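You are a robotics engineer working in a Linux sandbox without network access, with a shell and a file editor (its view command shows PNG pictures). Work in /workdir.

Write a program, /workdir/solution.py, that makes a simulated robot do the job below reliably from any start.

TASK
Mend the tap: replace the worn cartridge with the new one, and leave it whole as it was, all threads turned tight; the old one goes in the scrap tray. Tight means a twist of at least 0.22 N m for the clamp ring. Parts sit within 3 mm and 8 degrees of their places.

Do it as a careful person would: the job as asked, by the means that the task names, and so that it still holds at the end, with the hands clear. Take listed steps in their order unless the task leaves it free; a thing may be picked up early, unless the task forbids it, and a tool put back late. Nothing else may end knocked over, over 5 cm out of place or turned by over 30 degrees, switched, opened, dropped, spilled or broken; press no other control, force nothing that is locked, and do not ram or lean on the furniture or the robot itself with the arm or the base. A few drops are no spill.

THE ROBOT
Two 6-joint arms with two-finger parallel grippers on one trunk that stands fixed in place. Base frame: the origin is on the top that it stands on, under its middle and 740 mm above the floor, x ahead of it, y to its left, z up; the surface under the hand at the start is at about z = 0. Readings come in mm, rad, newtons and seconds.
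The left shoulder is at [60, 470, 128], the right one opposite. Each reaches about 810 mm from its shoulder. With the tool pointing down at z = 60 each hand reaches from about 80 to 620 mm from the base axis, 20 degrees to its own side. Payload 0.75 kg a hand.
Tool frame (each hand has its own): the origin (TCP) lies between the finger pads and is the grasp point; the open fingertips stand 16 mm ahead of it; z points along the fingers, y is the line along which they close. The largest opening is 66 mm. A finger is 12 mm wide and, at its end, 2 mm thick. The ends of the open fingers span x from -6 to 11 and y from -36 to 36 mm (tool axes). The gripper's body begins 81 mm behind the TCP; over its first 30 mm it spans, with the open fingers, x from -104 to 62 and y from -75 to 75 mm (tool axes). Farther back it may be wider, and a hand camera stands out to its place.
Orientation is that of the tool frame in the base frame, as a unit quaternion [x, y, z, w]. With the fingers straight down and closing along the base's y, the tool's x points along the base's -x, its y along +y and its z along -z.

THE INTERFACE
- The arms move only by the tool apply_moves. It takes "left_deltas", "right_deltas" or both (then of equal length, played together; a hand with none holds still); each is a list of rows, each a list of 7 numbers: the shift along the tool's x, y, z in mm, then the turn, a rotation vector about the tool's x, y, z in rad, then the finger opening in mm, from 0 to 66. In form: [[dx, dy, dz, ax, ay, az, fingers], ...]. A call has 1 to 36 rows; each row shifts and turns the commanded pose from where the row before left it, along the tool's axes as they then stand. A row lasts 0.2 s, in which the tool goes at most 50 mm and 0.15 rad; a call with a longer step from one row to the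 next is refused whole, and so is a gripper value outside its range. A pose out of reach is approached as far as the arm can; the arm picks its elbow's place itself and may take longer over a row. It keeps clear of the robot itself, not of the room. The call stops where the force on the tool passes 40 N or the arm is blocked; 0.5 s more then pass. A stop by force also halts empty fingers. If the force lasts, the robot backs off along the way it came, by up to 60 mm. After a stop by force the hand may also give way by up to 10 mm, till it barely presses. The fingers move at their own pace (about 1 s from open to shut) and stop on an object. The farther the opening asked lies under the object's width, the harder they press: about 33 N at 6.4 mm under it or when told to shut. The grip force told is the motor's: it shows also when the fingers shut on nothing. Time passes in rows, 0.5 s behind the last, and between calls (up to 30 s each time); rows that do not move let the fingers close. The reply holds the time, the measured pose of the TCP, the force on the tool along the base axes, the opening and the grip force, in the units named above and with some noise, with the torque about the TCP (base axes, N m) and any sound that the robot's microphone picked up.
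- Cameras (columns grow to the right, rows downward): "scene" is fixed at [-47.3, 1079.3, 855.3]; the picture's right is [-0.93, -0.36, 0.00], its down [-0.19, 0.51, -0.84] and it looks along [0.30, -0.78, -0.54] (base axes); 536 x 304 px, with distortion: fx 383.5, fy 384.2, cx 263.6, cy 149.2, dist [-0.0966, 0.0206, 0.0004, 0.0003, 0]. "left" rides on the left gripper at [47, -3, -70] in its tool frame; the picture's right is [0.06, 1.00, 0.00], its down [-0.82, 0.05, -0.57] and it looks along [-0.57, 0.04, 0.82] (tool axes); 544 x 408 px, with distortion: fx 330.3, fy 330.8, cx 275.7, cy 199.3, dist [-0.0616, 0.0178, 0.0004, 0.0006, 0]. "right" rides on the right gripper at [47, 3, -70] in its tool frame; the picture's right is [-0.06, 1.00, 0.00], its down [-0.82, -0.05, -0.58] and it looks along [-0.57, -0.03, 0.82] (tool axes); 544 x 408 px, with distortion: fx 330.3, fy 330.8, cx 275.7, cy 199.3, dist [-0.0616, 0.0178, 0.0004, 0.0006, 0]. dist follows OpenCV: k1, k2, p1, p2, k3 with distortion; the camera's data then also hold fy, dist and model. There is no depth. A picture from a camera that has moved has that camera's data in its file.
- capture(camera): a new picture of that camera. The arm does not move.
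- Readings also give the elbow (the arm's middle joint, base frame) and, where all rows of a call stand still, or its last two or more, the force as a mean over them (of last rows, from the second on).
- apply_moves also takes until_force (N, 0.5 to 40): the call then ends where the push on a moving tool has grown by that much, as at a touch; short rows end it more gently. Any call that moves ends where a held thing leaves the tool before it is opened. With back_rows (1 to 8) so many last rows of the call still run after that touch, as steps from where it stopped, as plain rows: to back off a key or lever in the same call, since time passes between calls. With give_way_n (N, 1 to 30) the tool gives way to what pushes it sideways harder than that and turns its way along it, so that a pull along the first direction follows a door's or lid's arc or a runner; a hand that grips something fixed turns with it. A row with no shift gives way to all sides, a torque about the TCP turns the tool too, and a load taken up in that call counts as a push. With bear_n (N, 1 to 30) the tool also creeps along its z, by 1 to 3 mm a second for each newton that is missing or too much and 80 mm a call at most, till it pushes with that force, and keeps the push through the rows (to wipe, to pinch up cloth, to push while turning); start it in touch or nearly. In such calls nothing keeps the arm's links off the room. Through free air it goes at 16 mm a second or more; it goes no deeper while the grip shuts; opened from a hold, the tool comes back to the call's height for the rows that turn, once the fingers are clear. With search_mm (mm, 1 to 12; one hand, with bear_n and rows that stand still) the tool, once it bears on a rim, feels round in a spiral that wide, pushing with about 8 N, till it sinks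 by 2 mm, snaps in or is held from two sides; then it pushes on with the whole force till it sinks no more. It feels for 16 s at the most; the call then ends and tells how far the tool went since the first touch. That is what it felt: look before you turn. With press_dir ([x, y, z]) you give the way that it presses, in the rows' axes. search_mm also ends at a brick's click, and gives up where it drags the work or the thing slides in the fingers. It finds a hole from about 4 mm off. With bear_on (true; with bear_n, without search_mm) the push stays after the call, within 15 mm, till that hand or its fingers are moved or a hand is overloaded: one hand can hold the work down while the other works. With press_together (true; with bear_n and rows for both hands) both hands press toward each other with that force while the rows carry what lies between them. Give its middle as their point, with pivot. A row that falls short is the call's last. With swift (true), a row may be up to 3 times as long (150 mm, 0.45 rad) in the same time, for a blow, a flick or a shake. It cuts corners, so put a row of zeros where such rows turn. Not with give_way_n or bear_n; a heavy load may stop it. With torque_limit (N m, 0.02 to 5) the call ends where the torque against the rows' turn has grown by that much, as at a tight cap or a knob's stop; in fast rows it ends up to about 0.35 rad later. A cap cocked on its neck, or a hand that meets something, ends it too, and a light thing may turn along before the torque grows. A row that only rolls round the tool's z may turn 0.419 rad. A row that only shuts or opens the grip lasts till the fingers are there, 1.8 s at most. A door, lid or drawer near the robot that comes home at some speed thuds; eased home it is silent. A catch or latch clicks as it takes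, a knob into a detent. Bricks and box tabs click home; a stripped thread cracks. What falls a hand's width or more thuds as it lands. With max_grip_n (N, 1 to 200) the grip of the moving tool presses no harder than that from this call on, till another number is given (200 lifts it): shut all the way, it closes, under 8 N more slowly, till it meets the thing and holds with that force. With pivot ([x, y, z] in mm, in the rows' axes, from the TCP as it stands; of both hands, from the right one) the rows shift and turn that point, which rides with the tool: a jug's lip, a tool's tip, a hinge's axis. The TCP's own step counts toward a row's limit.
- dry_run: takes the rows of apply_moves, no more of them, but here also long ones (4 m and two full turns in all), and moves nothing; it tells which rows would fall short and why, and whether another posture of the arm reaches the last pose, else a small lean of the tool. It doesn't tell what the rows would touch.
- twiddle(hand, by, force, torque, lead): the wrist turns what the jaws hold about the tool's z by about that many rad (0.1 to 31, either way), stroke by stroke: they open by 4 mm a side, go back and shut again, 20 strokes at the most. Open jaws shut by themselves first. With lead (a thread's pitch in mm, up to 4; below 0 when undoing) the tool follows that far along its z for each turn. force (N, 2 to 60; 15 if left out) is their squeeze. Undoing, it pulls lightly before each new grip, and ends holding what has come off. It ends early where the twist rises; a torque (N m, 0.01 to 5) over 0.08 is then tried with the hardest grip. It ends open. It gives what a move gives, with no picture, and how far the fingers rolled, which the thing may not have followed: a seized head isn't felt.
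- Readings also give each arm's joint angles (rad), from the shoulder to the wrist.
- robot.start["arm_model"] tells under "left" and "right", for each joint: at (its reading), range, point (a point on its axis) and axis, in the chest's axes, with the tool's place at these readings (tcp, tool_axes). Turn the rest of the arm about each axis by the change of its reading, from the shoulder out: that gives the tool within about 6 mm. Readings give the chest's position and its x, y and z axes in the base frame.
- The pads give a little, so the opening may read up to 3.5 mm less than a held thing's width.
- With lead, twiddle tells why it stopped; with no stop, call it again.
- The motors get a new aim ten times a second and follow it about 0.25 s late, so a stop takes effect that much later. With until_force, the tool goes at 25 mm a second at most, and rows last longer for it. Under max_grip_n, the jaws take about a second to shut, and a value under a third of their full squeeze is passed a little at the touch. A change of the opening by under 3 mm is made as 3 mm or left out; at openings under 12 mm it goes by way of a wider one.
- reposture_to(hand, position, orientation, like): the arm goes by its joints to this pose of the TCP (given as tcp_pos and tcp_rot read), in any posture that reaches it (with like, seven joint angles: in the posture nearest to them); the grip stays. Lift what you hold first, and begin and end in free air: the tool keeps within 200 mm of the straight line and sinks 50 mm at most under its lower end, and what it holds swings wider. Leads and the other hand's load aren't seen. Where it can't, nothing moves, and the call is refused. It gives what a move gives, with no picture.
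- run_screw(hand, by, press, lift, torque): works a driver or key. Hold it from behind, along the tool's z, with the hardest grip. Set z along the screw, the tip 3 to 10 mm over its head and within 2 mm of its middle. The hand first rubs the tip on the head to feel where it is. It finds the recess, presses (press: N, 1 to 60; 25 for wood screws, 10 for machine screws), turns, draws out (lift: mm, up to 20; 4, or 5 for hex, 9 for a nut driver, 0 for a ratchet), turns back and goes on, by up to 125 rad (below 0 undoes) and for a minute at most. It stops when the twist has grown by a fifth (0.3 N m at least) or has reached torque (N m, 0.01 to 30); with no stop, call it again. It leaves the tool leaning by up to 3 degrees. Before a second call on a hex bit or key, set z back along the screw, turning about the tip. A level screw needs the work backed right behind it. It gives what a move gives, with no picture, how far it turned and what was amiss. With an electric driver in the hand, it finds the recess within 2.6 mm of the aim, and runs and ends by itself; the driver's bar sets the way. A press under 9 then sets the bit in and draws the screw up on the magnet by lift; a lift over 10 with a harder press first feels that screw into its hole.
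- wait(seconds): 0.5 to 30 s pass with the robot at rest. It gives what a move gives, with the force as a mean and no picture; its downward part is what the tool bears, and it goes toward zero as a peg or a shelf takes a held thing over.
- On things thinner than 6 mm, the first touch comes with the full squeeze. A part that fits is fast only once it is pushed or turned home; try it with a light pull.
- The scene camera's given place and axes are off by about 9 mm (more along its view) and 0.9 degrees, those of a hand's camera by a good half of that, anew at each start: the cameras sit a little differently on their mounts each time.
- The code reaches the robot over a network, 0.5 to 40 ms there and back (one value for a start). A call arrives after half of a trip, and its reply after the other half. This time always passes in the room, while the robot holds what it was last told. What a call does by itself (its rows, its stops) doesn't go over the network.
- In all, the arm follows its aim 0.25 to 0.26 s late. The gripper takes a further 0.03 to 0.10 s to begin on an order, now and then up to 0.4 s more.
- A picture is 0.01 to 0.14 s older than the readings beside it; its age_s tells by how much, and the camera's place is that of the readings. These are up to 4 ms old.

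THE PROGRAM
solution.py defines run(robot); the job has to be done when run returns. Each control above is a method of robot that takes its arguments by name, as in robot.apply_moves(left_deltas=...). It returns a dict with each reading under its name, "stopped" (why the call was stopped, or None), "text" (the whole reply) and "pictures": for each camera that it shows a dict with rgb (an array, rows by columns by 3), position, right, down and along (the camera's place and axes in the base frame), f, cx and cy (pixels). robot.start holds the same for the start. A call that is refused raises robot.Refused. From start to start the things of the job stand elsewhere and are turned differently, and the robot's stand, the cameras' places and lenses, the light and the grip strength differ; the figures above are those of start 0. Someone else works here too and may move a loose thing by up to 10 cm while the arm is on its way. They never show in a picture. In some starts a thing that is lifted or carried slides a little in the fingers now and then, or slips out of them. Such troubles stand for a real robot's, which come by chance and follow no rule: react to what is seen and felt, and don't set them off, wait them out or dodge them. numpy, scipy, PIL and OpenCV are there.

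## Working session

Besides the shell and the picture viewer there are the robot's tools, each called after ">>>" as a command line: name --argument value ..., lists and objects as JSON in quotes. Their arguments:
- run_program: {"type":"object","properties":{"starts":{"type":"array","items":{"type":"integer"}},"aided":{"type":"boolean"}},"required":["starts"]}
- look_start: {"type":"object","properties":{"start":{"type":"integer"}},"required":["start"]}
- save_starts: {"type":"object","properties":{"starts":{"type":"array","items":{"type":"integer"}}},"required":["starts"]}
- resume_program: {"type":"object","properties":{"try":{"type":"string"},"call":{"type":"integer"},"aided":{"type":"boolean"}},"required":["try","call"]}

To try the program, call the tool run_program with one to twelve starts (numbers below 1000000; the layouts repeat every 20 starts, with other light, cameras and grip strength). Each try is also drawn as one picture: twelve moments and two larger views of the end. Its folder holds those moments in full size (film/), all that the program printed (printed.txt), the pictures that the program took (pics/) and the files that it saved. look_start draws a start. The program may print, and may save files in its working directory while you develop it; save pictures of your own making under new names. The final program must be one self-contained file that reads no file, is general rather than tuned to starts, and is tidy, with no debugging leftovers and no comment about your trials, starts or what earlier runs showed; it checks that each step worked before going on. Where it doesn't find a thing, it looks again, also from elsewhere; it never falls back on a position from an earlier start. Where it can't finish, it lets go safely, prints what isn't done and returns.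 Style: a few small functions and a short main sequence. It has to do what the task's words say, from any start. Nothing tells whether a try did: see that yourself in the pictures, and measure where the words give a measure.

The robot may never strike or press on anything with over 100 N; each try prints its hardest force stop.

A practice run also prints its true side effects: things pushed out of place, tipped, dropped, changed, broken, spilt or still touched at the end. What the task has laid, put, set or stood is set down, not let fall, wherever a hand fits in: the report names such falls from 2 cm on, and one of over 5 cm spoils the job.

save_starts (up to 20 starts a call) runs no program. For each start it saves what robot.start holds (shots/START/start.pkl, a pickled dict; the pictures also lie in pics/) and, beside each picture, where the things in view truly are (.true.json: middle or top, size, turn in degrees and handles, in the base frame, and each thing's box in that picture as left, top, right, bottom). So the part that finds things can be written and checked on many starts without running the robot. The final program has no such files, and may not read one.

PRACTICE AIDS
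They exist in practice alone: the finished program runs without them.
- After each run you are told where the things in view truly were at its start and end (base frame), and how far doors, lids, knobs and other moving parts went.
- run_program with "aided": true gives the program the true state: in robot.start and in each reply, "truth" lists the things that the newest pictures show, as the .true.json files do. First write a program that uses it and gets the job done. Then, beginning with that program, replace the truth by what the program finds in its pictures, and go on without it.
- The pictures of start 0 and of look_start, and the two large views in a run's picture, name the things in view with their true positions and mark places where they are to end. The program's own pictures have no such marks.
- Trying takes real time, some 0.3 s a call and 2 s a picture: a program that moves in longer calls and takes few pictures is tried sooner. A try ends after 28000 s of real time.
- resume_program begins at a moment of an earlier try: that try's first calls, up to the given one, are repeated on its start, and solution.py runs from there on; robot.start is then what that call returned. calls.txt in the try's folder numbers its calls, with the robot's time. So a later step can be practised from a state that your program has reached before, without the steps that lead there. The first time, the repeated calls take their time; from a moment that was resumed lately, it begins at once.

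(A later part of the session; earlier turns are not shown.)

```bash
cd /workdir && cat src/f_bench.py; cat dev/res.py dev/rec.py dev/devutil.py dev/drop.py dev/v.py
```

```text
# ------------------------------------------------------------------- table

class Bench:
    """The arms, the parts, and what is known of the table around the tap."""

    CELLS = grid(500, 500, 5.)

    def __init__(self, robot):
        self.left, self.right = self.arms = Arm(robot, "left"), Arm(robot, "right")
        self.lever = lever()
        self.shroud = Part("shroud", cup(25.15, 46, 2, 11.2, "chrome"), seat=92, entry=132, grip=35, width=48,
                           proud=2, press=34)
        self.ring = Part("ring", cup(22.05, 34, 3, 10.4, "brass"), seat=98, entry=127, grip=26, width=43, proud=4)
        self.worn, self.new = cartridge("worn cartridge", "wood"), cartridge("new cartridge", "blue")
        self.parts = [self.lever, self.shroud, self.ring, self.worn, self.new]
        self.bare = np.zeros(self.CELLS.shape[:2], bool)
        self.tray, self.tray_cells = None, self.bare.copy()

    def shown_as(self, view, image, height=0.):
        seen = np.nan_to_num(sample(image, view.project(self.CELLS + UP * height))) > .5
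        return cv2.medianBlur(seen.astype(np.uint8), 5) > 0

    def bare_table(self, view):
        """Where the picture shows the bare table, and not just its image in the tap's chrome."""
        table = view.colour("table")
        top = max([110] + [part.place[2] + part.shape.height for part in self.parts if part.on_tap()])
        view.blot(table, np.vstack([circle(34, UP * z) for z in (0, top + 10)]))
        view.blot(table, np.vstack([circle(18, (x, 0, z)) for x in (0, -110) for z in (50, 95)]))
        return table

    def note(self, view):
        self.bare |= self.shown_as(view, self.bare_table(view)) & ~view.behind_fingers(self.CELLS)

    def other(self, arm):
        return self.right if arm is self.left else self.left

    def arm_for(self, place, wanted):
        """The wanted arm if it reaches the place, else the nearer one."""
        return wanted if wanted.distance(place) < REACH else min(self.arms, key=lambda arm: arm.distance(place))

    def distance(self, place):
        return np.linalg.norm((self.CELLS - place)[..., :2], axis=-1)

    def heights(self, *without):
        """How high things stand at each cell. Unknown things count as steep ridges, and beyond
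        the tap as ramps that rise up to their far edge, like the leaflet on its stand."""
        plate = (abs(self.CELLS) <= PLATE).all(-1)
        known = self.bare | plate | self.tray_cells
        unknown = cv2.morphologyEx(np.uint8(~known), cv2.MORPH_CLOSE, np.ones((5, 5)))
        passed = np.cumsum(unknown * (self.CELLS[..., 0] > 0), 0, float)
        ramps = passed - np.maximum.accumulate(passed * (1 - unknown))
        hills = np.minimum(10 * np.maximum(cv2.distanceTransform(unknown, cv2.DIST_L2, 3), ramps), 270)
        heights = unknown * cv2.dilate(hills, np.ones((1, 31))) + 25 * self.tray_cells + PLATE[2] * plate
        mast = self.left.from_base((0, 0, 0))
        columns = [((0, 0, 110), 27), (mast + UP * 70, 55), (mast + UP * 270, 25)]
        columns += [((x, 0, 92), 14) for x in range(-110, 0, 10)]
        columns += [(part.place + UP * part.shape.height, part.shape.radius)
                    for part in self.parts if part not in without]
        if self.lever not in without:
            columns += [(carry(self.lever.pose, (x, 0, 37)), 12) for x in range(-75, -20, 10)]
        for place, radius in columns:
            heights = np.maximum(heights, place[2] * (self.distance(place) < radius))
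        return heights.astype(np.float32)

    def headroom(self, arm, poses, *without):
        """How far each pose would have to rise for the hand and its load to clear everything."""
        half = arm.width / 2
        body = [grid(10, half + 5, 5., 16.), grid(20, half + 25, 10., -30.), grid(10, 20, 10., -60.) + (55, 0, 0)]
        body += [grid(80, 75, 15., depth) - (20, 0, 0) for depth in (-81., -115., -150.)]
        points = np.vstack([piece.reshape(-1, 3) for piece in body])
        if arm.load:
            points = np.vstack([points, carry(arm.held, arm.load.shape.hull)])
        heights = cv2.dilate(self.heights(arm.load, *without), np.ones((3, 3)))
        places = np.array([carry(pose, points) for pose in poses])
        cells = np.clip(np.rint((places - self.CELLS[0, 0]) / 5).astype(int), 0, len(heights) - 1)
        return (heights[cells[..., 0], cells[..., 1]] - places[..., 2]).max(1)

    def workspace(self, arm, slack=0):
        """The cells at which an arm can work with its fingers down."""
        reach, mast = self.distance(arm.shoulder), self.left.from_base((0, 0, 0))
        ahead = (self.distance(mast) > 110) & (self.CELLS[..., 0] > mast[0] + 70 - 2 * slack)
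        return ahead & (reach > 200 - slack) & (reach < REACH - 10)

    def outward(self, arm, place):
        """Places that cover the table in an arm's reach, from a first one outward; none of the
        others lies near a tall thing or behind it."""
        far = unseen = self.distance(place)
        tall = cv2.dilate(self.heights(), np.ones((41, 41))) > 190
        behind = np.maximum.accumulate(tall & (self.CELLS[..., 0] > 60))
        while np.isfinite(unseen.min()):
            yield place
            far[self.distance(place) < 105] = np.inf
            unseen = np.where(self.workspace(arm, 30) & ~tall & ~behind, far, np.inf)
            place = self.CELLS.reshape(-1, 3)[unseen.argmin()]

    def free_spot(self, part, arms, near, wanted):
        """A place on the bare table for a part, in the arms' reach and with up to the wanted room."""
        room, elbow_room = [5 * cv2.distanceTransform(np.uint8(self.heights(part) <= height), cv2.DIST_L2, 5)
                            for height in (0, part.grip + 70)]
        if part is self.lever:
            room = np.minimum(room, np.roll(room, 12, 0))
        reach = np.max([self.distance(arm.shoulder) for arm in arms], 0)
        score = (np.minimum(room, .7 * wanted) + np.minimum(elbow_room, wanted) - .05 * self.distance(near)
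                 - .3 * np.maximum(reach - 490, 0))
        for other in self.parts:
            if other is not part and not stands(other.pose):  # the hand will have to lean there
                score -= 3 * np.maximum(170 - self.distance(other.middle), 0)
        score[~np.all([room >= part.shape.radius + 10, *map(self.workspace, arms)], 0)] = -np.inf
        if not np.isfinite(score.max()):
            raise Failed(f"there is no room for the {part.name}")
        return self.CELLS.reshape(-1, 3)[score.argmax()]


def travel(bench, arm, goal, roughly=False):
    """Takes the hand to a pose, or roughly there, over whatever stands in the way."""
    way = arm.way_to(goal)
    line = np.array([pose[2, 3] for pose in way])
    needed = line + np.maximum(bench.headroom(arm, way) + 14, 0)
    needed = np.minimum(np.maximum.accumulate(needed), np.maximum.accumulate(needed[::-1])[::-1])
    lifts = np.maximum(np.minimum(needed, 295) - line, 0)
    if lifts[0] > 4:
        arm.go(arm.in_reach(raised(arm.pose, lifts[0])), 6)
    way = [arm.in_reach(raised(pose, lift)) for pose, lift in zip(way[1:] + [goal], [*lifts[1:], 0])]
    arrived = arm.play(arm.rows(way, 15 if arm.load else 30)) and arm.go(way[-1], 30)
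    if arm.reply["stopped"] or not (arrived or roughly):
        raise Failed(f"the {arm.side} arm did not get there: {arm.reply['stopped'] or 'it fell short'}")


def make_way(bench, arm):
    """Takes a hand up and off to its own side."""
    rest = hand_down(arm.from_base((190, 260 * arm.sign, 270)))
    if np.linalg.norm(arm.place - rest[:3, 3]) > 40:
        travel(bench, arm, rest)


def find_mount(arm):
    """Finds where the camera truly sits on the hand, and its colour cast."""
    for x, y, yaw in LOOKOUTS:
        view = look_from(arm, x, arm.sign * y, arm.sign * yaw)
        view.pose = arm.mount
        mount = fit_mount(view, arm.width)
        if mount is not None:
            print('mount', arm.side, show(gap(arm.mount, mount)), view.balance())  #DEV
            arm.mount, arm.gains = mount, view.balance()
            return
    raise Failed(f"the {arm.side} hand's camera cannot make out its fingers")


def find_tap(arm):
    """Finds roughly where the tap stands; its spout has to face the robot, more or less."""
    for station in LOOKOUTS:
        score, plate = spot_plate(look_from(arm, *station), 450, np.radians(np.arange(-40, 41, 10)))
        print('find_tap', arm.side, score, plate[:3, 3], np.degrees(yaw_of(plate)))  #DEV
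        if score > .35:
            arm.errors[:3] = *plate[:2, 3], yaw_of(plate)
            return
    raise Failed("the tap is nowhere to be seen")


def calibrate(arm, stations):
    """Measures the arm's errors by looking at the plate from the stations; gives the views."""
    views = []
    for shift in ((0, 0, 0), (-15, 0, 30), (15, 0, 50)):
        for *place, yaw in stations:
            arm.go(arm.in_reach(hand_down(np.add(place, shift), np.radians(yaw))))
            views.append(sight_plate(arm, 0 if arm.sightings else 40))
        if len(arm.sightings) >= len(stations) / 2:
            return [view for view in views if view]
    raise Failed(f"the {arm.side} hand's camera cannot make out the tap's plate")


def look_from(arm, x, y, yaw):
    """Looks from high over a place given in the robot's own frame."""
    arm.go(hand_down(arm.from_base((x, y, 270)), np.radians(yaw)))
    return arm.look()


def patches(view, colour, height):
    """The patches of a colour, as if they lay at a height: middle, length and width of each."""
    mask = cv2.morphologyEx(view.colour(colour).astype(np.uint8), cv2.MORPH_OPEN, np.ones((3, 3)))
    for outline in cv2.findContours(mask, cv2.RETR_EXTERNAL, cv2.CHAIN_APPROX_NONE)[0]:
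        middle, size, _ = cv2.minAreaRect(view.at_height(outline, height)[:, :2].astype(np.float32))
        yield np.array([*middle, 0]), max(size), min(size)


def spot_tray(bench, view):
    """Notes where the picture shows the scrap tray; tells whether it shows all of it."""
    for middle, length, width in sorted(patches(view, "red", 22), key=lambda patch: -patch[2]):
        whole = abs(length - 123) < 18 and abs(width - 93) < 18
        if whole or bench.tray is not None and width > 25 and np.linalg.norm(middle - bench.tray) < 170:
            bench.tray = middle
            bench.tray_cells = bench.shown_as(view, view.colour("red"), 22) & (bench.distance(middle) < 85)
            return whole
    return False


def spot_cartridge(view, part):
    """Notes where the picture shows the new cartridge; tells whether it does."""
    for middle, length, width in patches(view, "blue", 25):
        if 22 < width < 45 and length < 80:
            pose, score = fit_shape(view, part.shape, frame(middle), (15, 15, 0, 0, 0, .8))
            print('blue', middle, length, width, score)  #DEV
            if score > part.found:
                part.pose = pose
                return True
    return False


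def survey(bench):
    """Calibrates both arms and finds the new cartridge, the tray and the free table."""
    left, right = bench.arms
    find_mount(right)
    find_mount(left)
    find_tap(left)
    views = calibrate(left, ((-70, 20, 260, 0), (-40, 0, 220, 0), (-50, 65, 215, 0), (-50, -50, 215, 0),
                             (50, 70, 215, -170), (45, 75, 215, -90), (0, 130, 170, -90), (-70, 125, 170, 0)))
    views.append(look_from(left, 130, 230, 0))
    right.errors[:3] = left.errors[:3]
    views += calibrate(right, ((0, -140, 270, 90), (50, -120, 200, 180), (-20, -130, 140, 90),
                               (-70, -130, 200, 90), (-80, -130, 200, 0)))
    views += [look_from(left, 230, 340, -100), look_from(right, 170, -330, 130), look_from(right, 170, -330, 60),
              look_from(right, 100, -240, 0)]
    for view in views:
        bench.note(view)
    further = (look_from(arm, x, arm.sign * y, arm.sign * yaw) for x, y, yaw in LOOKOUTS for arm in bench.arms)
    tray = cartridge = False
    for view in chain(reversed(views), further):
        tray, cartridge = tray or spot_tray(bench, view), cartridge or spot_cartridge(view, bench.new)
        if tray and cartridge:
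            return
    raise Failed(f"the {'new cartridge' if tray else 'scrap tray'} is nowhere to be seen")


VERB=True
_restore=restore
def restore(bench,steps):
    _restore(bench,steps); del steps[1:]
    arm=bench.left; part=steps[0][1]; arm.opening=0.
    arm.load,arm.held=part,inverse(grasp(part.grip))

# ---- dev recorder ----
import pickle as _pk
class _Rec:
    def __init__(s, robot):
        s._r=robot; s.Refused=robot.Refused; s.start=robot.start; s.log=[('start',{},s._slim(robot.start))]; s.truth=None
    def _slim(s,r):
        r=dict(r); r['pictures']={c:{k:v for k,v in p.items() if k!='rgb'} for c,p in r.get('pictures',{}).items()}; return r
    def __getattr__(s,name):
        def f(**kw):
            r=getattr(s._r,name)(**kw); s.log.append((name,kw,s._slim(r))); CALLS[0]=len(s.log)-1
            if name=='capture' and 'truth' in r: s.truth=r['truth']
            if TAP0[0] is None:
                for t in r.get('truth') or []:
                    if t['name']=='chrome shroud': TAP0[0]=np.array(t['centre'])*[1,1,0]
            if r.get('stopped') or r.get('heard'): print('      !!',(r.get('stopped') or '')[:110],r.get('heard') or '')
            return r
        return f
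_run=run
import builtins as _b
def run(robot):
    global print
    for c in ('left','right'): robot.start.setdefault('pictures',{}).setdefault(c,dict(right=[1,0,0],down=[0,1,0],along=[0,0,1],position=[0,0,0]))
    rec=_Rec(robot)
    _f=open('dev.txt','w')
    def print(*a,**k):
        _b.print('[%d]'%(len(rec.log)-1),*a,file=_f,flush=True)
        if str(a[0]).startswith(('Trying','Stopped')): _b.print(len(rec.log)-1,a[0][:90])
    try: _run(rec)
    finally: _pk.dump(rec.log,open('log.pkl','wb')); _pk.dump((FITS,TAP0[0]),open('fits.pkl','wb'))
np.set_printoptions(precision=2, suppress=True, linewidth=200)
def show(c): return '%s %s'%(c[:3],np.degrees(c[3:6]))
def st(a,tag=''):
    P=a.pose; yaw=np.arctan2(-P[0,1],P[1,1]); t=turn_of(P[:3,:3]@hand_down((0,0,0),yaw)[:3,:3].T)
    extra=[l for l in a.reply['text'].split('\n') if not l.startswith(('left_','right_','chest','time_s','left joints','right joints'))]
    print(tag,a.side[0],'t',a.reply['time_s'],'p',a.place,'tilt',np.degrees(t[:2]),'yaw %.1f'%np.degrees(yaw),'F',a.force,'T',a.torque,'w',a.width,'gf',a.reply[a.side+'_gripper_force'],*[e.replace('the force on the tool changed by as much as was asked','force').replace("; the commanded pose now lies on the row's line, as far along as the tool got",'') for e in extra])
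TAP0=[None]
def tr(robot,*names):
    if robot.truth is None: return
    if TAP0[0] is None: TAP0[0]=np.array([t for t in robot.start['truth'] if t['name']=='chrome shroud'][0]['centre'])*[1,1,0]
    for t in robot.truth:
        if 'centre' in t and (any(n in t['name'] for n in names) or not names): print('   TRUE',t['name'],np.array(t['centre'])-TAP0[0],'yaw',t['yaw'],'tilt',t['tilt'],t['foot_top_z'],t['size'] if not names else '')
def save_state(*arms):
    import pickle
    pickle.dump(([(a.errors,a.mount,a.sightings) for a in arms],TAP0[0]),open('state.pkl','wb'))
def load_state(blob,*arms):
    import pickle,base64
    S,TAP0[0]=pickle.loads(base64.b64decode(blob))
    for a,s in zip(arms,S): a.errors,a.mount,a.sightings=s
VERB=False
MID={'new':(-1.5,0,33.25),'worn':(-1.5,0,33.25),'lever':(-30,0,18),'shroud':(0,0,23),'ring':(0,0,17),'tray':(0,0,12.5)}
def true_pose(truth,name,tap=None):
    for t in truth or []:
        if name in t['name'] and 'centre' in t:
            return upright(np.array(t['centre'])-(TAP0[0] if tap is None else tap),np.radians(t['yaw']+90))@frame(-np.array(MID[name])),t['tilt']
    return None,None
def tp(robot,name):
    P,t=true_pose(robot.truth,name)
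    return 'none' if P is None else '%s yaw %.0f tilt %d'%(P[:3,3].round(1),np.degrees(turn_of(P)[2]),t)
def report(arm,part,what,pose,score):
    truth=getattr(arm.robot,'truth',None); s=''
    if truth and TAP0[0] is not None:
        T,tilt=true_pose(truth,part.name.split()[0])
        if T is not None: s='ERR %s yaw %.0f | true tilt %d'%((pose[:3,3]+pose[:3,:3]@MID[part.name.split()[0]]-carry(T,MID[part.name.split()[0]])).round(1),np.degrees(wrap(np.arctan2(pose[1,0],pose[0,0])-turn_of(T)[2]))*(len(part.turns)<9),tilt)
    print('  ',what,part.name.split()[0],arm.side[0],'%.2f'%score,pose[:3,3].round(1),'tilt',np.degrees(pose[:2,2]).round(1),s, 'hand %s'%(inverse(arm.pose)@pose)[:3,3].round(1) if what=='held' else '')
def keep(bench,steps):
    import pickle
    n=len(bench.left.robot.log)-1+BASE[0]
    pickle.dump(([(a.errors,a.mount,a.sightings) for a in bench.arms],TAP0[0]),open('state.pkl','wb'))
    pickle.dump(dict(arms=[(a.errors,a.mount,a.sightings,a.opening) for a in bench.arms],gains=[a.gains for a in bench.arms],tap=TAP0[0],poses=[p.pose for p in bench.parts],bare=np.packbits(bench.bare),tray=bench.tray,tc=np.packbits(bench.tray_cells),left=len(steps),n=n),open('keep_%d.pkl'%n,'wb'))
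    print('KEEP',n)
    if len(steps)==9: cv2.imwrite('map.png',np.clip(bench.heights()*.8+30*(bench.heights()>0),0,255).astype(np.uint8)[::-1,::-1]); print('tray',bench.tray,'new',bench.new.pose[:3,3])
TROUBLES=[];BASE=[0];FITS=[];CALLS=[0]
def restore(bench,steps):
    import pickle,base64
    if 'BLOB' not in globals(): return False
    globals()['survey']=lambda b:None
    S=pickle.loads(base64.b64decode(BLOB)); TAP0[0]=S['tap']; BASE[0]=S['n']
    for a,s in zip(bench.arms,S['arms']): a.errors,a.mount,a.sightings,a.opening=s
    for a,g in zip(bench.arms,S.get('gains',[])): a.gains=g
    for p,q in zip(bench.parts,S['poses']): p.pose=q
    bench.bare=np.unpackbits(S['bare'])[:bench.bare.size].reshape(bench.bare.shape)>0; bench.tray=S['tray']; bench.tray_cells=np.unpackbits(S['tc'])[:bench.bare.size].reshape(bench.bare.shape)>0 if 'tc' in S else bench.distance(bench.tray)<75; del steps[:len(steps)-S['left']]
    return True
VERB=True
DROPS={'ring':1,'shroud':1,'new':1}
_travel=travel
_rng=[None]
def travel(bench,arm,goal,**kw):
    if _rng[0] is None: _rng[0]=np.random.default_rng(int(abs(arm.errors[0]*1000)))
    r=_rng[0]; n=arm.load.name.split()[0] if arm.load else None
    if n and DROPS.get(n) and arm.holds_squarely() and np.linalg.norm(goal[:2,3]-arm.place[:2])>70 and (r.random()<.5 or np.hypot(*goal[:2,3])<15):
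        DROPS[n]-=1
        a,b=sorted([arm.pose,goal],key=lambda p:np.hypot(*p[:2,3]))
        s=r.uniform(.1,.7); p=a[:3,3]+s*(b[:3,3]-a[:3,3]); p[2]=a[2,3]+5
        _travel(bench,arm,frame(p,arm.pose[:3,:3]))
        print('DROP',n,p); load,arm.load=arm.load,None
        arm.fingers(66); arm.load=load; arm.fingers(0)
    _travel(bench,arm,goal,**kw)
VERB=True
```

```bash
cd /workdir && sed -n 1,300p src/g_work.py
```

```text
# ------------------------------------------------------------------ seeing

def locate(view, part, reach, rise=3., spin=.15, tilt=0., least=SEEN):
    """Looks for the part near where it was; tells whether it is there."""
    even = part.shape.round and not lies(part.pose)
    spread = (reach, reach, rise, tilt, tilt, 0 if even else spin)
    pose, score = fit_shape(view, part.looks(part.pose), part.pose, spread)
    report(view.arm, part, 'locate', pose, score)  #DEV
    if score > least:
        part.pose = pose
    return score > least


def astray(bench, view, part, pose):
    """How much it counts against a loose part's pose that the fingers would hide it, that known
    things stand there or close by, or that unknown things show around it."""
    hull, others = carry(pose, part.shape.hull), [other for other in bench.parts if other is not part]
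    on_plate = hull[:, 2].min() > PLATE[2] / 2
    body, ground = np.zeros_like(view.red), bench.bare_table(view) + view.colour("wood" if on_plate else "red")
    view.blot(body, hull)
    if not on_plate:
        view.blot(ground, np.vstack(prism(-PLATE[0], *PLATE[:2], 0, PLATE[2])))
    for other in others:
        view.blot(ground, carry(other.pose, other.shape.hull))
    inside = np.isnan(body)
    around = (cv2.dilate(np.uint8(inside), np.ones((15, 15))) > inside) & (view.rgb.max(-1) > 45)
    known = np.isnan(ground[inside]).sum() / (inside.sum() + 1)
    unknown = (ground[around] == 0).sum() / (around.sum() + 1)
    taken = any(np.linalg.norm(other.middle - hull.mean(0)) < 25 for other in others)
    doubts = view.behind_fingers(hull).mean(), taken, on_plate, max(known - .5, 0), max(unknown - .2, 0)
    return np.dot((.5, .15, .18, 1, .5), doubts)


def lacks_hole(view, part, pose):
    """Whether a cup would stand at this pose without showing the dark hole in its top."""
    hole, top = [np.median(sample(view.red, view.project(carry(pose, circle(radius, UP * part.shape.height)))))
                 for radius in (6, 16)]
    return part.shape.round and stands(pose) and hole > .3 * top


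def search(bench, view, part, place, reach):
    """Looks for a loose part around a place, however it stands or lies; tells whether it is there."""
    areas = [(place * (1, 1, 0), (reach, reach))]
    if (abs(place) < PLATE + reach)[:2].all():
        areas.append((UP * PLATE, PLATE[:2]))
    rests = [turn(UP * yaw) @ turn((0, tilt, 0)) @ turn(UP * roll)
             for tilt, roll in np.radians(part.rests) for yaw in np.arange(4) * np.pi / 2]
    guesses = [(part.resting(middle, axes), size) for middle, size in areas for axes in rests]
    fits = [fit_shape(view, part.looks(guess), guess, (*size, 0, 0, 0, .9)) for guess, size in guesses]
    fits = [(pose, score - astray(bench, view, part, pose) - .15 * lacks_hole(view, part, pose))
            for pose, score in fits]
    pose, score = max(fits, key=lambda fit: fit[1] - .08 * lies(fit[0]))  # much passes for a lying part
    print('   search', np.array([f[1] for f in fits])); report(view.arm, part, 'search %d' % np.degrees(tilt_of(pose)), pose, score)  #DEV
    if score > part.found:
        part.pose = upright(pose[:3, 3], yaw_of(part.pose)) if part.shape.round and stands(pose) else pose
    return score > part.found


def check_load(arm):
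    """Looks how the load sits between the fingers, which may hide it in a slanting grip; gives the view."""
    part, view = arm.load, arm.look()
    part.pose = arm.pose @ arm.held
    spread = np.array([6, 1, 8, .01, .25, 0 if part.shape.round else .12])
    for scale in (1, 2.5):
        pose, score = fit_shape(view, part.looks(part.pose), part.pose, scale * spread, arm.pose[:3, :3])
        report(arm, part, 'held', pose, score)  #DEV
        if score > (.8 * SEEN if arm.holds_squarely() else SEEN + .07 * scale):
            part.pose, arm.held = pose, inverse(arm.pose) @ pose
            return view
    if arm.holds_squarely():
        raise Failed(f"the {part.name} is not properly in the fingers")
    return view


def ground_is(view, part, place, colour):
    """Whether what shows of the ground around a place has that colour."""
    ground = view.colour(colour)
    view.blot(ground, carry(part.pose, part.shape.hull))
    cells = np.vstack([circle(radius, place) for radius in np.arange(part.shape.radius + 10, 0, -4)])
    seen = sample(ground, view.project(cells[~view.behind_fingers(cells)]))
    print('   ground', colour, (seen < .5).sum(), np.isfinite(seen).sum())  #DEV
    return (seen < .5).sum() < .15 * np.isfinite(seen).sum() + 5


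def look_down(bench, arm, place, offset, yaw=None):
    """Looks down at a place from an offset: forward, to the shoulder's side and up."""
    heading = turn(UP * (arm.bearing(place) + 1.2 * arm.sign if yaw is None else yaw))
    eye = place * (1, 1, 0) + heading @ np.multiply(offset, (1, arm.sign, 1))
    goal = arm.in_reach(aim_camera(arm, eye, eye + heading @ (.4, 0, -1)))
    travel(bench, arm, raised(goal, max(bench.headroom(arm, [goal])[0] + 15, 0)), roughly=True)
    return arm.look()


def look_closer(bench, arm, part):
    """Looks at a part again; a squat one that lies is told top from foot along its axis."""
    for _ in range(3):
        axis, along = part.pose[:3, 2], lies(part.pose) and part.shape.height < 2 * part.shape.radius
        x, y, _ = -axis * np.sign(axis @ arm.inward(part.place))
        view = look_down(bench, arm, part.middle, (-100, 0, 160), np.arctan2(y, x) if along else None)
        if not search(bench, view, part, part.middle, 35):
            break
        if abs(axis @ part.pose[:3, 2]) > .9:
            return True
    return False


def caught_on_tap(bench, arm, part):
    """Looks whether the tap has caught a part that fell on it."""
    part.pose = frame(UP * (part.seat + 18))
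    return locate(look_down(bench, arm, part.place, (-30, 0, 330)), part, 20, 20, .8, .6, SURE)


def find(bench, arm, part):
    """Finds a loose part, looking at further places until it shows."""
    arm.opening = 66.
    if np.hypot(*part.place[:2]) < 45 and caught_on_tap(bench, arm, part):
        return
    for place in bench.outward(arm, part.middle):
        view = look_down(bench, arm, place, (-30, 0, 270))
        bench.note(view)
        if tilt_of(part.pose) < .01 and locate(view, part, 10, 0, .8, least=SURE):
            return
        if search(bench, view, part, place, 120) and look_closer(bench, arm, part):
            return
    part.pose = frame(arm.from_base((250, -200 * arm.sign, 0)))  # where the other arm takes up the search
    raise Failed(f"the {arm.side} hand does not find the {part.name}")


def bulge(view, pose):
    """By how many mm the blue body sticks out where a cartridge at this pose has its key."""
    ray, blue = grid(4, 1.5, .25, 29.) - (18, 0, 0), view.colour("blue")
    radii = [8 * sample(blue, view.project(carry(pose @ upright(0, angle), ray))).mean()
             for angle in (-.45, 0, .45)]
    return radii @ np.array([-.5, 1, -.5])


def find_key(bench, arm, part):
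    """Turns the cartridge's pose to the side on which its key shows from above; tells whether it does."""
    for height in (200, 180, 230):
        view = look_down(bench, arm, part.place, (0, 0, height))
        if not locate(view, part, 10, spin=.8):
            raise Failed(f"the {part.name} is no longer where it was")
        options = [part.pose @ upright(0, k * np.pi / 2) for k in range(4)]
        bulges = [bulge(view, option) for option in options]
        print('   key', np.array(bulges))  #DEV
        part.pose = options[np.argmax(bulges)]
        if np.diff(np.sort(bulges))[-1] > .9:
            return True
    return False


def find_tray(bench, arm):
    """Finds the scrap tray, looking past the load if there is one; gives the view."""
    arm.opening, offset = (0., (-15, 165, 380)) if arm.load else (66., (-30, 0, 330))
    for shift in ((0, 0), (0, 0), (-70, 0), (70, 0), (0, 50), (0, -80), (-20, 0)):
        view = look_down(bench, arm, bench.tray, np.add(offset, (*shift, 0)))
        print('   tray', spot_tray(bench, view), bench.tray, tp(arm.robot, 'tray'))  #DEV
        if spot_tray(bench, view):
            bench.note(view)
            return view
    raise Failed("the scrap tray is nowhere to be seen")


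def in_tray(bench, arm):
    """Looks whether the worn cartridge is in the scrap tray."""
    return any(width > 15 and np.linalg.norm(middle - bench.tray) < 45
               for middle, _, width in patches(find_tray(bench, arm), "wood", 30))


# ---------------------------------------------------------------- handling

def awkwardness(bench, arm, hands, part):
    """For each pose of the hand, how much it lacks in room, in reach and in the wrist's travel."""
    short = [np.linalg.norm(arm.in_reach(hand) - hand) for hand in hands]
    wound = [abs(arm.unwound(hand) - arm.bearing(hand[:3, 3])) > 2.8 for hand in hands]
    straight = [max(.45 - arm.bend(hand), 0) for hand in hands]
    return np.dot((3, 10, 500, 400), [np.maximum(bench.headroom(arm, hands, part), 0), short, wound, straight])


def choose_grip(bench, arm, part):
    """The hand's pose on a loose part that has room, for the left hand also at the tap.
    On a tumbled part the hand leans toward the part's top."""
    height, turns, least = part.grip, part.turns, 0
    if part is bench.lever and not stands(part.pose):  # one finger goes under the handle, about which it rolls
        height, turns, least = 14, (80, 90, 100, -80, -90, -100), 1.42
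    leans = max(tilt_of(part.pose) - LEAN, least) + np.linspace(0, 2 * LEAN, 6)
    options = [(yaw, lean) for yaw in np.radians(turns) for lean in (*leans, *-leans)]
    grips = [grasp(height, yaw, lean) for yaw, lean in options]
    hands = np.array([part.pose @ grip for grip in grips])
    costs = np.abs(options) @ (1, 80) + 300 * abs(hands[:, 2, 1]) + awkwardness(bench, arm, hands, part)
    costs += [35 * (lean < -.5) for _, lean in options]  # the camera would see only its flank
    for tried in part.tried:
        costs += [100 * (apart(hand, tried) < 15) for hand in hands]
    if arm is bench.left and not leans[0]:
        costs += [500 * (abs(arm.unwound(grip) - arm.bearing(np.zeros(3))) > 2.85) for grip in grips]
    print('   grip', np.array(options[costs.argmin()]), '%.1f' % costs.min())  #DEV
    return grips[arm.easiest(hands, costs)]


def make_room(bench, arm, part, hand):
    """Moves a standing part away if it leaves the hand no room at a tumbled one."""
    lack = bench.headroom(arm, [hand], part)[0]
    for other in bench.parts:
        print('   room', other.name, lack, bench.headroom(arm, [hand], part, other))  #DEV
        movable = stands(other.pose) and not other.on_tap()
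        if movable and lack > max(bench.headroom(arm, [hand], part, other)[0], 0):
            to_table(bench, other)
            raise Failed(f"the {other.name} stood too close to the {part.name}")


def close_on(arm, part):
    arm.fingers(0)
    if not arm.holds(part):
        raise Failed(f"the fingers do not close on the {part.name}")
    arm.load, arm.held = part, inverse(arm.pose) @ part.pose
    arm.held[1, 3] = 0
    check_load(arm)


def pick_up(bench, arm, part):
    """Grips a loose part, looking again at each stage of the way down."""
    arm.fingers(part.width + 26)
    grip = choose_grip(bench, arm, part)
    if not stands(part.pose):
        make_room(bench, arm, part, part.pose @ grip)
    part.tried.append(part.pose @ grip)
    travel(bench, arm, short_of(part.pose @ grip))
    for within in (1.8, 1.8, 2.3, 2.8, 3.3, 3.8):
        if not locate(arm.look(), part, 8, least=SEEN if stands(part.pose) else .65 * SEEN):
            raise Failed(f"the {part.name} is no longer where it was")
        miss = gap(arm.pose, part.pose @ grip)
        if np.hypot(*miss[:2]) < within and abs(miss[2]) < within + .7:
            close_on(arm, part)
            part.tried.clear()
            arm.shift(UP * 50, 12)
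            return
        if stands(part.pose):
            arm.settle(part.pose @ grip, 1.2, 2)
        elif not arm.go(part.pose @ grip, 1.5, 6) and arm.reply["stopped"]:
            break
    raise Failed(f"the hand does not get to the {part.name}")


def lower(arm, depth, push, step=3.):
    """Sinks by up to depth until the hand bears with that push, and eases off; tells whether it did."""
    top, free, asked = arm.place[2], arm.force[2], 0
    while top - arm.place[2] < depth and asked < depth + 2 * push:
        asked += step
        if not arm.shift(-UP * step, step / 2):
            return True
        st(arm, '   lower')  #DEV
        if arm.force[2] - free > push or "snap" in str(arm.reply.get("heard")):
            return arm.shift(UP * max(asked - top + arm.place[2], 0), 6)
    return False


def let_go(arm):
    """Opens the fingers and draws them up clear of what they held."""
    arm.load = None
    arm.fingers(arm.width + 24)
    arm.shift(UP * 50, 12)


def landing(bench, arm, place):
    """The pose in which to let go of the load at a place: as upright as the hand can hold it."""
    lean = np.arctan2(arm.held[0, 2], -arm.held[2, 2])
    tilt = turn(arm.held[1, :3] * (np.clip(lean, -LEAN, LEAN) - lean))
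    poses = [arm.load.resting(place, turn(UP * yaw) @ tilt) for yaw in np.radians(range(0, 360, 30))]
    hands = [pose @ inverse(arm.held) for pose in poses]
    spins = np.array([abs(arm.unwound(hand) - arm.unwound(arm.pose)) for hand in hands])
    costs = awkwardness(bench, arm, hands, arm.load)
    if abs(lean) > LEAN + .45:  # it may fall back, and the next grip then leans the other way
        costs += np.roll(costs, 6)
    return poses[arm.easiest(hands, costs + 3 * spins)]


def set_down(bench, arm, place, colour):
    """Stands the load at a place if the ground there has that colour; tells whether it did."""
    part, goal = arm.load, landing(bench, arm, place)
    for height in (70, 25):
        travel(bench, arm, raised(goal, height) @ inverse(arm.held))
        view = check_load(arm)
        if arm.holds_squarely() and not ground_is(view, part, place, colour):
            return False
    arm.settle(raised(goal, 8) @ inverse(arm.held), 4, 3, 3)
    landed = lower(arm, 30, 4)
    check_load(arm)
    x, y, z = gap(goal, part.pose)[:3]
    if not landed or np.hypot(x, y) > 15 or z > 7:
        return False
    let_go(arm)
    part.pose = frame((*part.place[:2], goal[2, 3]), goal[:3, :3])
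    return True


def onto_table(bench, arm, arms):
    """Stands the load on a free spot that the given arms reach."""
    near = (-30, 130, 0) if arms == (bench.left,) else (-60, -120, 0)
    for _ in range(4):
        spot = bench.free_spot(arm.load, arms, near, 100 if arm.holds_squarely() else 170)
```

```bash
cd /workdir && sed -n 300,600p src/g_work.py
```

```text
        spot = bench.free_spot(arm.load, arms, near, 100 if arm.holds_squarely() else 170)
        if set_down(bench, arm, spot, "table"):
            return
        bench.bare &= bench.distance(spot) > 15
    raise Failed(f"the {arm.load.name} finds no place on the table")


def into_tray(bench, arm):
    """Stands the load in the scrap tray; tells whether this arm can."""
    for _ in range(4):
        if bench.arm_for(bench.tray, arm) is not arm:
            return False
        find_tray(bench, arm)
        spot = bench.tray + UP * 4 + arm.inward(bench.tray) * np.clip(arm.distance(bench.tray) - REACH, 0, 18)
        if bench.arm_for(bench.tray, arm) is arm and set_down(bench, arm, spot, "red"):
            return True
    raise Failed(f"the {arm.load.name} does not go into the tray")


# ------------------------------------------------------------ work on the tap

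def grip_on_tap(bench, arm, part):
    """Grips a part where it sits on the tap."""
    arm.fingers(part.width + 26)
    arm.roll_to(0)
    arm.settle(grasp(part.place[2] + part.grip), 1.2, 2)
    if locate(arm.look(), part, 3, 4, tilt=.03) and part is bench.shroud:
        arm.centre_on(part)
    close_on(arm, part)


def twist(arm):
    return -arm.torque @ arm.reading[:3, 2]


def ring_stroke(arm, ring, way, **options):
    """Grips the ring anew and turns it by one sweep of the wrist; way is 1 to undo, -1 to do up."""
    yaw = arm.bearing(np.zeros(3)) - way * SWEEP / 2
    arm.fingers(60)
    arm.roll_to(yaw)
    arm.go(hand_down(UP * (ring.seat + 2 + ring.grip), yaw) @ frame((-1, 0, 0)), 2)
    arm.fingers(0)
    st(arm, '   stroke')  #DEV
    if not arm.holds(ring):
        raise Failed("the fingers do not close on the ring")
    return arm.play([[0, 0, -.06 * way, 0, 0, -way * SWEEP / 30, 0]] * 30, **options)


def unscrew(bench, arm, ring):
    """Undoes the ring until a light pull lifts it."""
    undone = ring.place[2] > ring.seat + .75 * ring.proud
    for strokes in (0, 2, 4, 2) if undone else (5, 1, 2, 2):
        for _ in range(strokes):
            if not ring_stroke(arm, ring, 1):
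                raise Failed("the ring jams")
        ring.pose = frame(UP * (ring.seat + ring.proud))
        grip_on_tap(bench, arm, ring)
        height = arm.place[2]
        for _ in range(6):
            arm.shift(UP * 6, 3)
            st(arm, '   pull')  #DEV
            if arm.place[2] > height + 6:
                return
            if arm.force[2] < -16:
                break
        arm.load = None
    raise Failed("the ring does not come undone")


def take_off(bench, arm, part):
    """Lifts a part off the tap."""
    arm.fingers(part.width + 26)
    part.pose = frame(UP * part.seat)
    for x, z, yaw in ((2.5, 55, 0), (-15, 70, -.7), (10, 45, .5)):
        travel(bench, arm, hand_down((x, 0, part.seat + part.grip + z), yaw))
        if locate(arm.look(), part, 4, 8, tilt=.05):
            break
    else:
        part.pose = frame()
        raise Failed(f"the {part.name} does not show on the tap")
    if part is bench.ring:
        unscrew(bench, arm, part)
    else:
        grip_on_tap(bench, arm, part)
    for _ in range(3):
        arm.shift(UP * (part.clear + 4 - (arm.pose @ arm.held)[2, 3]), 6)
        st(arm, '   lift')  #DEV
        check_load(arm)
        if part.place[2] > part.clear - 8:
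            return
    raise Failed(f"the {part.name} does not come off")


def ease_on(arm, offset):
    """Feels the load down onto the tap with a light push; tells whether it got all the way."""
    part = arm.load
    rest = part.seat + part.proud
    check_load(arm)
    arm.settle(frame(offset + UP * (part.entry + 7)) @ inverse(arm.held))
    free, stalls = arm.force[2], 0
    while stalls < 3:
        height = arm.place[2]
        ahead = min((arm.pose @ arm.held)[2, 3] - rest + 6, 12)
        if not arm.wobble_down(np.clip(ahead - (arm.force[2] - free), 0, 12), 2 + stalls, twist=.04):
            break
        st(arm, '   wobble')  #DEV
        check_load(arm)
        if part.place[2] < rest + 2.5:
            return True
        stalls += height - arm.place[2] < 2
    return False


def tighten(arm, ring):
    """Does the ring up until it stops, and then on to a measured twist."""
    drag, arm.load = [], None
    for _ in range(8):
        if ring_stroke(arm, ring, -1, torque_limit=.3):
            drag.append(twist(arm))
            continue
        for _ in range(10):
            arm.play([[0, 0, 0, 0, 0, .02, 0]] + arm.still(2))
            st(arm, '   tight %.2f %s' % (twist(arm), np.array(drag)))  #DEV
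            if twist(arm) > np.median(drag or [.1]) + TIGHT:
                return let_go(arm)
    raise Failed("the ring does not come tight")


def press_home(arm, part):
    """Pushes a part onto its seat: with the fingertips on its top, or else in the grip."""
    if part.press:
        let_go(arm)
        arm.fingers(part.press)
        arm.settle(grasp(part.seat + part.shape.height + 26), 1.2, 4)
    if not lower(arm, 16, 28 if part.proud else 14, 4):
        raise Failed(f"the hand does not get to bear on the {part.name}")
    if arm.load:
        let_go(arm)
    else:
        arm.shift(UP * 30, 12)
    if part.proud and "snap" not in arm.sounds:
        raise Failed(f"the {part.name} has not snapped home")


def put_on(bench, arm):
    """Fits the load on the tap, makes it fast and checks that it sits."""
    part, arm.sounds = arm.load, ""
    travel(bench, arm, frame(UP * (part.clear + 5)) @ inverse(arm.held))
    for offset in np.array([(0, 0, 0), (-1.2, 1.2, 0), (1.2, 1.2, 0), (-1.2, -1.2, 0), (1.2, -1.2, 0)]):
        if ease_on(arm, offset):
            break
        arm.shift(UP * (part.entry + 25 - part.place[2]), 8)
    else:
        arm.shift(UP * (part.clear - part.entry - 15), 8)
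        raise Failed(f"the {part.name} does not go on")
    part.pose = frame(UP * part.seat)
    (tighten if part is bench.ring else press_home)(arm, part)
    arm.fingers(66)
    arm.roll_to(0)
    arm.settle(grasp(part.seat + part.grip + 12), 2, 4, 2)
    if not (locate(arm.look(), part, 2, 8, .2, .1) and abs(part.place[2] - part.seat) < 3
            and np.linalg.norm(turn_of(part.pose)) < .12):
        raise Failed(f"the {part.name} does not sit right")


# ----------------------------------------------------------------- the job

def fetch(bench, part, wanted):
    """Takes up a part squarely, with the wanted arm if it is in its reach; gives the arm that has it."""
    if part.on_tap():
        make_way(bench, bench.right)
        take_off(bench, bench.left, part)
        return bench.left
    for _ in range(5):
        arm = bench.arm_for(part.place, wanted)
        make_way(bench, bench.other(arm))
        find(bench, arm, part)
        if bench.arm_for(part.place, arm) is arm or arm.distance(part.place) < REACH + 10:
            oriented = part is not bench.new or stands(part.pose) and find_key(bench, arm, part)
            pick_up(bench, arm, part)
            if oriented and arm.holds_squarely():
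                return arm
            onto_table(bench, arm, (arm,))
    raise Failed(f"the {part.name} does not come to stand within reach")


def to_table(bench, part):
    """Sets a part aside. Like each step, it tells whether the part has arrived."""
    arm = fetch(bench, part, bench.left)
    onto_table(bench, arm, (arm,))
    return True


def to_tray(bench, part):
    """Stands a part in the scrap tray, or on the way there, where the other arm reaches it."""
    arm = bench.arm_for(bench.tray, bench.left)
    if np.linalg.norm(part.place - bench.tray) > 45:
        arm = fetch(bench, part, arm)
        if not into_tray(bench, arm):
            onto_table(bench, arm, bench.arms)
            return False
    make_way(bench, bench.other(arm))
    if in_tray(bench, arm):
        return True
    find(bench, arm, part)
    return False


def to_tap(bench, part):
    """Fits a part on the tap, or stands it on the way there, where the left arm reaches it."""
    arm = fetch(bench, part, bench.left)
    if arm is bench.left:
        put_on(bench, arm)
    else:
        onto_table(bench, arm, bench.arms)
    return arm is bench.left


def free_hand(bench, arm):
    """Frees a hand of the work; what it still holds off the tap goes down on the table."""
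    part, arm.load = arm.load, None
    arm.unlock()
    if part:
        arm.fingers(0)
        part.pose = arm.pose @ arm.held
        if arm.holds(part) and not (part.on_tap() and part.place[2] < part.entry - 4):
            arm.load = part
            onto_table(bench, arm, (arm,))
    if part or arm.place[2] < 220:
        let_go(arm)


def put_down_blindly(bench, arm):
    """Lowers a load that has found no place until it rests, and lets go."""
    if arm.load:
        lower(arm, arm.place[2], 14, 5)
        let_go(arm)


def bring(bench, step, part):
    """Repeats a step until the part is where it belongs."""
    for _ in range(9):
        print('BRING', part.name, step.__name__)  #DEV
        try:
            for arm in bench.arms:
                free_hand(bench, arm)
            if step(bench, part):
                return
        except Failed as trouble:
            print(f"Trying again: {trouble}.")
            TROUBLES.append(trouble)  #DEV
            if len(TROUBLES) > 11: raise  #DEV
    raise Failed(f"the {part.name} could not be brought to its place")


def withdraw(bench, arm):
    """Leaves a hand empty and clear of the work."""
    for move in (free_hand, put_down_blindly, make_way):
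        try:
            move(bench, arm)
        except Failed as trouble:
            print(f"While clearing the {arm.side} hand: {trouble}.")


def run(robot):
    bench = Bench(robot)
    steps = [(to_table, bench.lever, "take off the lever"),
             (to_table, bench.shroud, "take off the shroud"),
             (to_table, bench.ring, "unscrew the clamp ring"),
             (to_tray, bench.worn, "put the worn cartridge in the scrap tray"),
             (to_tap, bench.new, "seat the new cartridge"),
             (to_tap, bench.ring, "screw the clamp ring tight"),
             (to_tap, bench.shroud, "refit the shroud"),
             (to_tap, bench.lever, "refit the lever"),
             (to_tray, bench.worn, "check the scrap tray")]
    try:
        restore(bench, steps)  #DEV
        survey(bench)
        while steps:
            keep(bench, steps)  #DEV
            bring(bench, *steps[0][:2])
            steps.pop(0)
        print("The tap is mended.")
    except Failed as trouble:
        print(f"Stopped, as {trouble}. Not done:", "; ".join(text for _, _, text in steps))
    for arm in bench.arms:
        withdraw(bench, arm)
```

```bash
cd /workdir && diff -r tmp/src_067 src; for r in 069_start424 069_start427 066_start226 069_start430 069_start229 069_start423; do echo $r; ls runs/$r*/ | grep keep | tr '\n' ' '; echo; done; cat tmp/lm.py; ls runs | tail -30
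```

```text
diff -r tmp/src_067/f_bench.py src/f_bench.py
45c45,46
<         """How high things stand at each cell; unknown things count as steep ridges."""
---
>         """How high things stand at each cell. Unknown things count as steep ridges, and beyond
>         the tap as ramps that rise up to their far edge, like the leaflet on its stand."""
49c50,52
<         hills = np.minimum(10 * cv2.distanceTransform(unknown, cv2.DIST_L2, 3), 270)
---
>         passed = np.cumsum(unknown * (self.CELLS[..., 0] > 0), 0, float)
>         ramps = passed - np.maximum.accumulate(passed * (1 - unknown))
>         hills = np.minimum(10 * np.maximum(cv2.distanceTransform(unknown, cv2.DIST_L2, 3), ramps), 270)
82c85,86
<         """Places that cover the open table in an arm's reach, from a first one outward."""
---
>         """Places that cover the table in an arm's reach, from a first one outward; none of the
>         others lies near a tall thing or behind it."""
83a88,89
>         tall = cv2.dilate(self.heights(), np.ones((41, 41))) > 190
>         behind = np.maximum.accumulate(tall & (self.CELLS[..., 0] > 60))
87,88c93
<             low = cv2.dilate(self.heights(), np.ones((15, 15))) < 190
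<             unseen = np.where(self.workspace(arm, 30) & low, far, np.inf)
---
>             unseen = np.where(self.workspace(arm, 30) & ~tall & ~behind, far, np.inf)
diff -r tmp/src_067/g_work.py src/g_work.py
16,17c16
<     things stand there, or that unknown things show around it."""
<     body, ground = np.zeros_like(view.red), bench.bare_table(view) + view.colour("red")
---
>     things stand there or close by, or that unknown things show around it."""
18a18,19
>     on_plate = hull[:, 2].min() > PLATE[2] / 2
>     body, ground = np.zeros_like(view.red), bench.bare_table(view) + view.colour("wood" if on_plate else "red")
20c21,22
<     view.blot(ground, np.vstack(prism(-PLATE[0], *PLATE[:2], 0, PLATE[2])))
---
>     if not on_plate:
>         view.blot(ground, np.vstack(prism(-PLATE[0], *PLATE[:2], 0, PLATE[2])))
28c30,31
<     return .5 * view.behind_fingers(hull).mean() + .15 * taken + max(known - .5, 0) + .5 * max(unknown - .2, 0)
---
>     doubts = view.behind_fingers(hull).mean(), taken, on_plate, max(known - .5, 0), max(unknown - .2, 0)
>     return np.dot((.5, .15, .18, 1, .5), doubts)
40,42c43,49
<     guesses = [part.resting(place * (1, 1, 0), turn(UP * yaw) @ turn((0, tilt, 0)) @ turn(UP * roll))
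<                for tilt, roll in np.radians(part.rests) for yaw in np.arange(4) * np.pi / 2]
<     fits = [fit_shape(view, part.looks(guess), guess, (reach, reach, 0, 0, 0, .9)) for guess in guesses]
---
>     areas = [(place * (1, 1, 0), (reach, reach))]
>     if (abs(place) < PLATE + reach)[:2].all():
>         areas.append((UP * PLATE, PLATE[:2]))
>     rests = [turn(UP * yaw) @ turn((0, tilt, 0)) @ turn(UP * roll)
>              for tilt, roll in np.radians(part.rests) for yaw in np.arange(4) * np.pi / 2]
>     guesses = [(part.resting(middle, axes), size) for middle, size in areas for axes in rests]
>     fits = [fit_shape(view, part.looks(guess), guess, (*size, 0, 0, 0, .9)) for guess, size in guesses]
83c90
<     travel(bench, arm, raised(goal, np.clip(bench.headroom(arm, [goal])[0] + 15, 0, 100)), roughly=True)
---
>     travel(bench, arm, raised(goal, max(bench.headroom(arm, [goal])[0] + 15, 0)), roughly=True)
179c186
<     leans = max(tilt_of(part.pose) - LEAN, least) + np.array([0, .3, .6, .9])
---
>     leans = max(tilt_of(part.pose) - LEAN, least) + np.linspace(0, 2 * LEAN, 6)
069_start424
keep_47.pkl keep_75.pkl 
069_start427
keep_180.pkl keep_234.pkl keep_299.pkl keep_464.pkl keep_47.pkl keep_73.pkl 
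066_start226
keep_171.pkl keep_228.pkl keep_295.pkl keep_433.pkl keep_45.pkl keep_74.pkl 
069_start430
keep_166.pkl keep_220.pkl keep_285.pkl keep_50.pkl keep_77.pkl 
069_start229
keep_108.pkl keep_264.pkl keep_326.pkl keep_49.pkl keep_77.pkl 
069_start423
keep_102.pkl keep_161.pkl keep_224.pkl keep_284.pkl keep_47.pkl keep_74.pkl 
import pickle,glob,sys,numpy as np
for d in sorted(glob.glob('/workdir/runs/%s*'%sys.argv[1])):
    try: L=pickle.load(open(d+'/log.pkl','rb'))
    except Exception: continue
    last=None; out=[]
    for i,(n,kw,r) in enumerate(L):
        if n not in('capture','start'): continue
        for t in r.get('truth') or []:
            if t['name']=='leaflet' and 'centre' in t:
                c=np.array(t['centre'])
                if last is not None and np.linalg.norm(c-last[1])>4: out.append((last[0],i,(c-last[1]).tolist()))
                last=(i,c)
    if out: print(d[14:],out[:6])
066_start205
066_start212
066_start220
066_start221
066_start223
066_start226
066_start229
067_start400
067_start401
067_start402
067_start403
067_start404
067_start405
067_start406
067_start407
067_start408
067_start409
067_start410
067_start411
068_start202
069_start221
069_start229
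069_start423
069_start424
069_start427
069_start428
069_start430
069_start433
069_start434
069_start436
```

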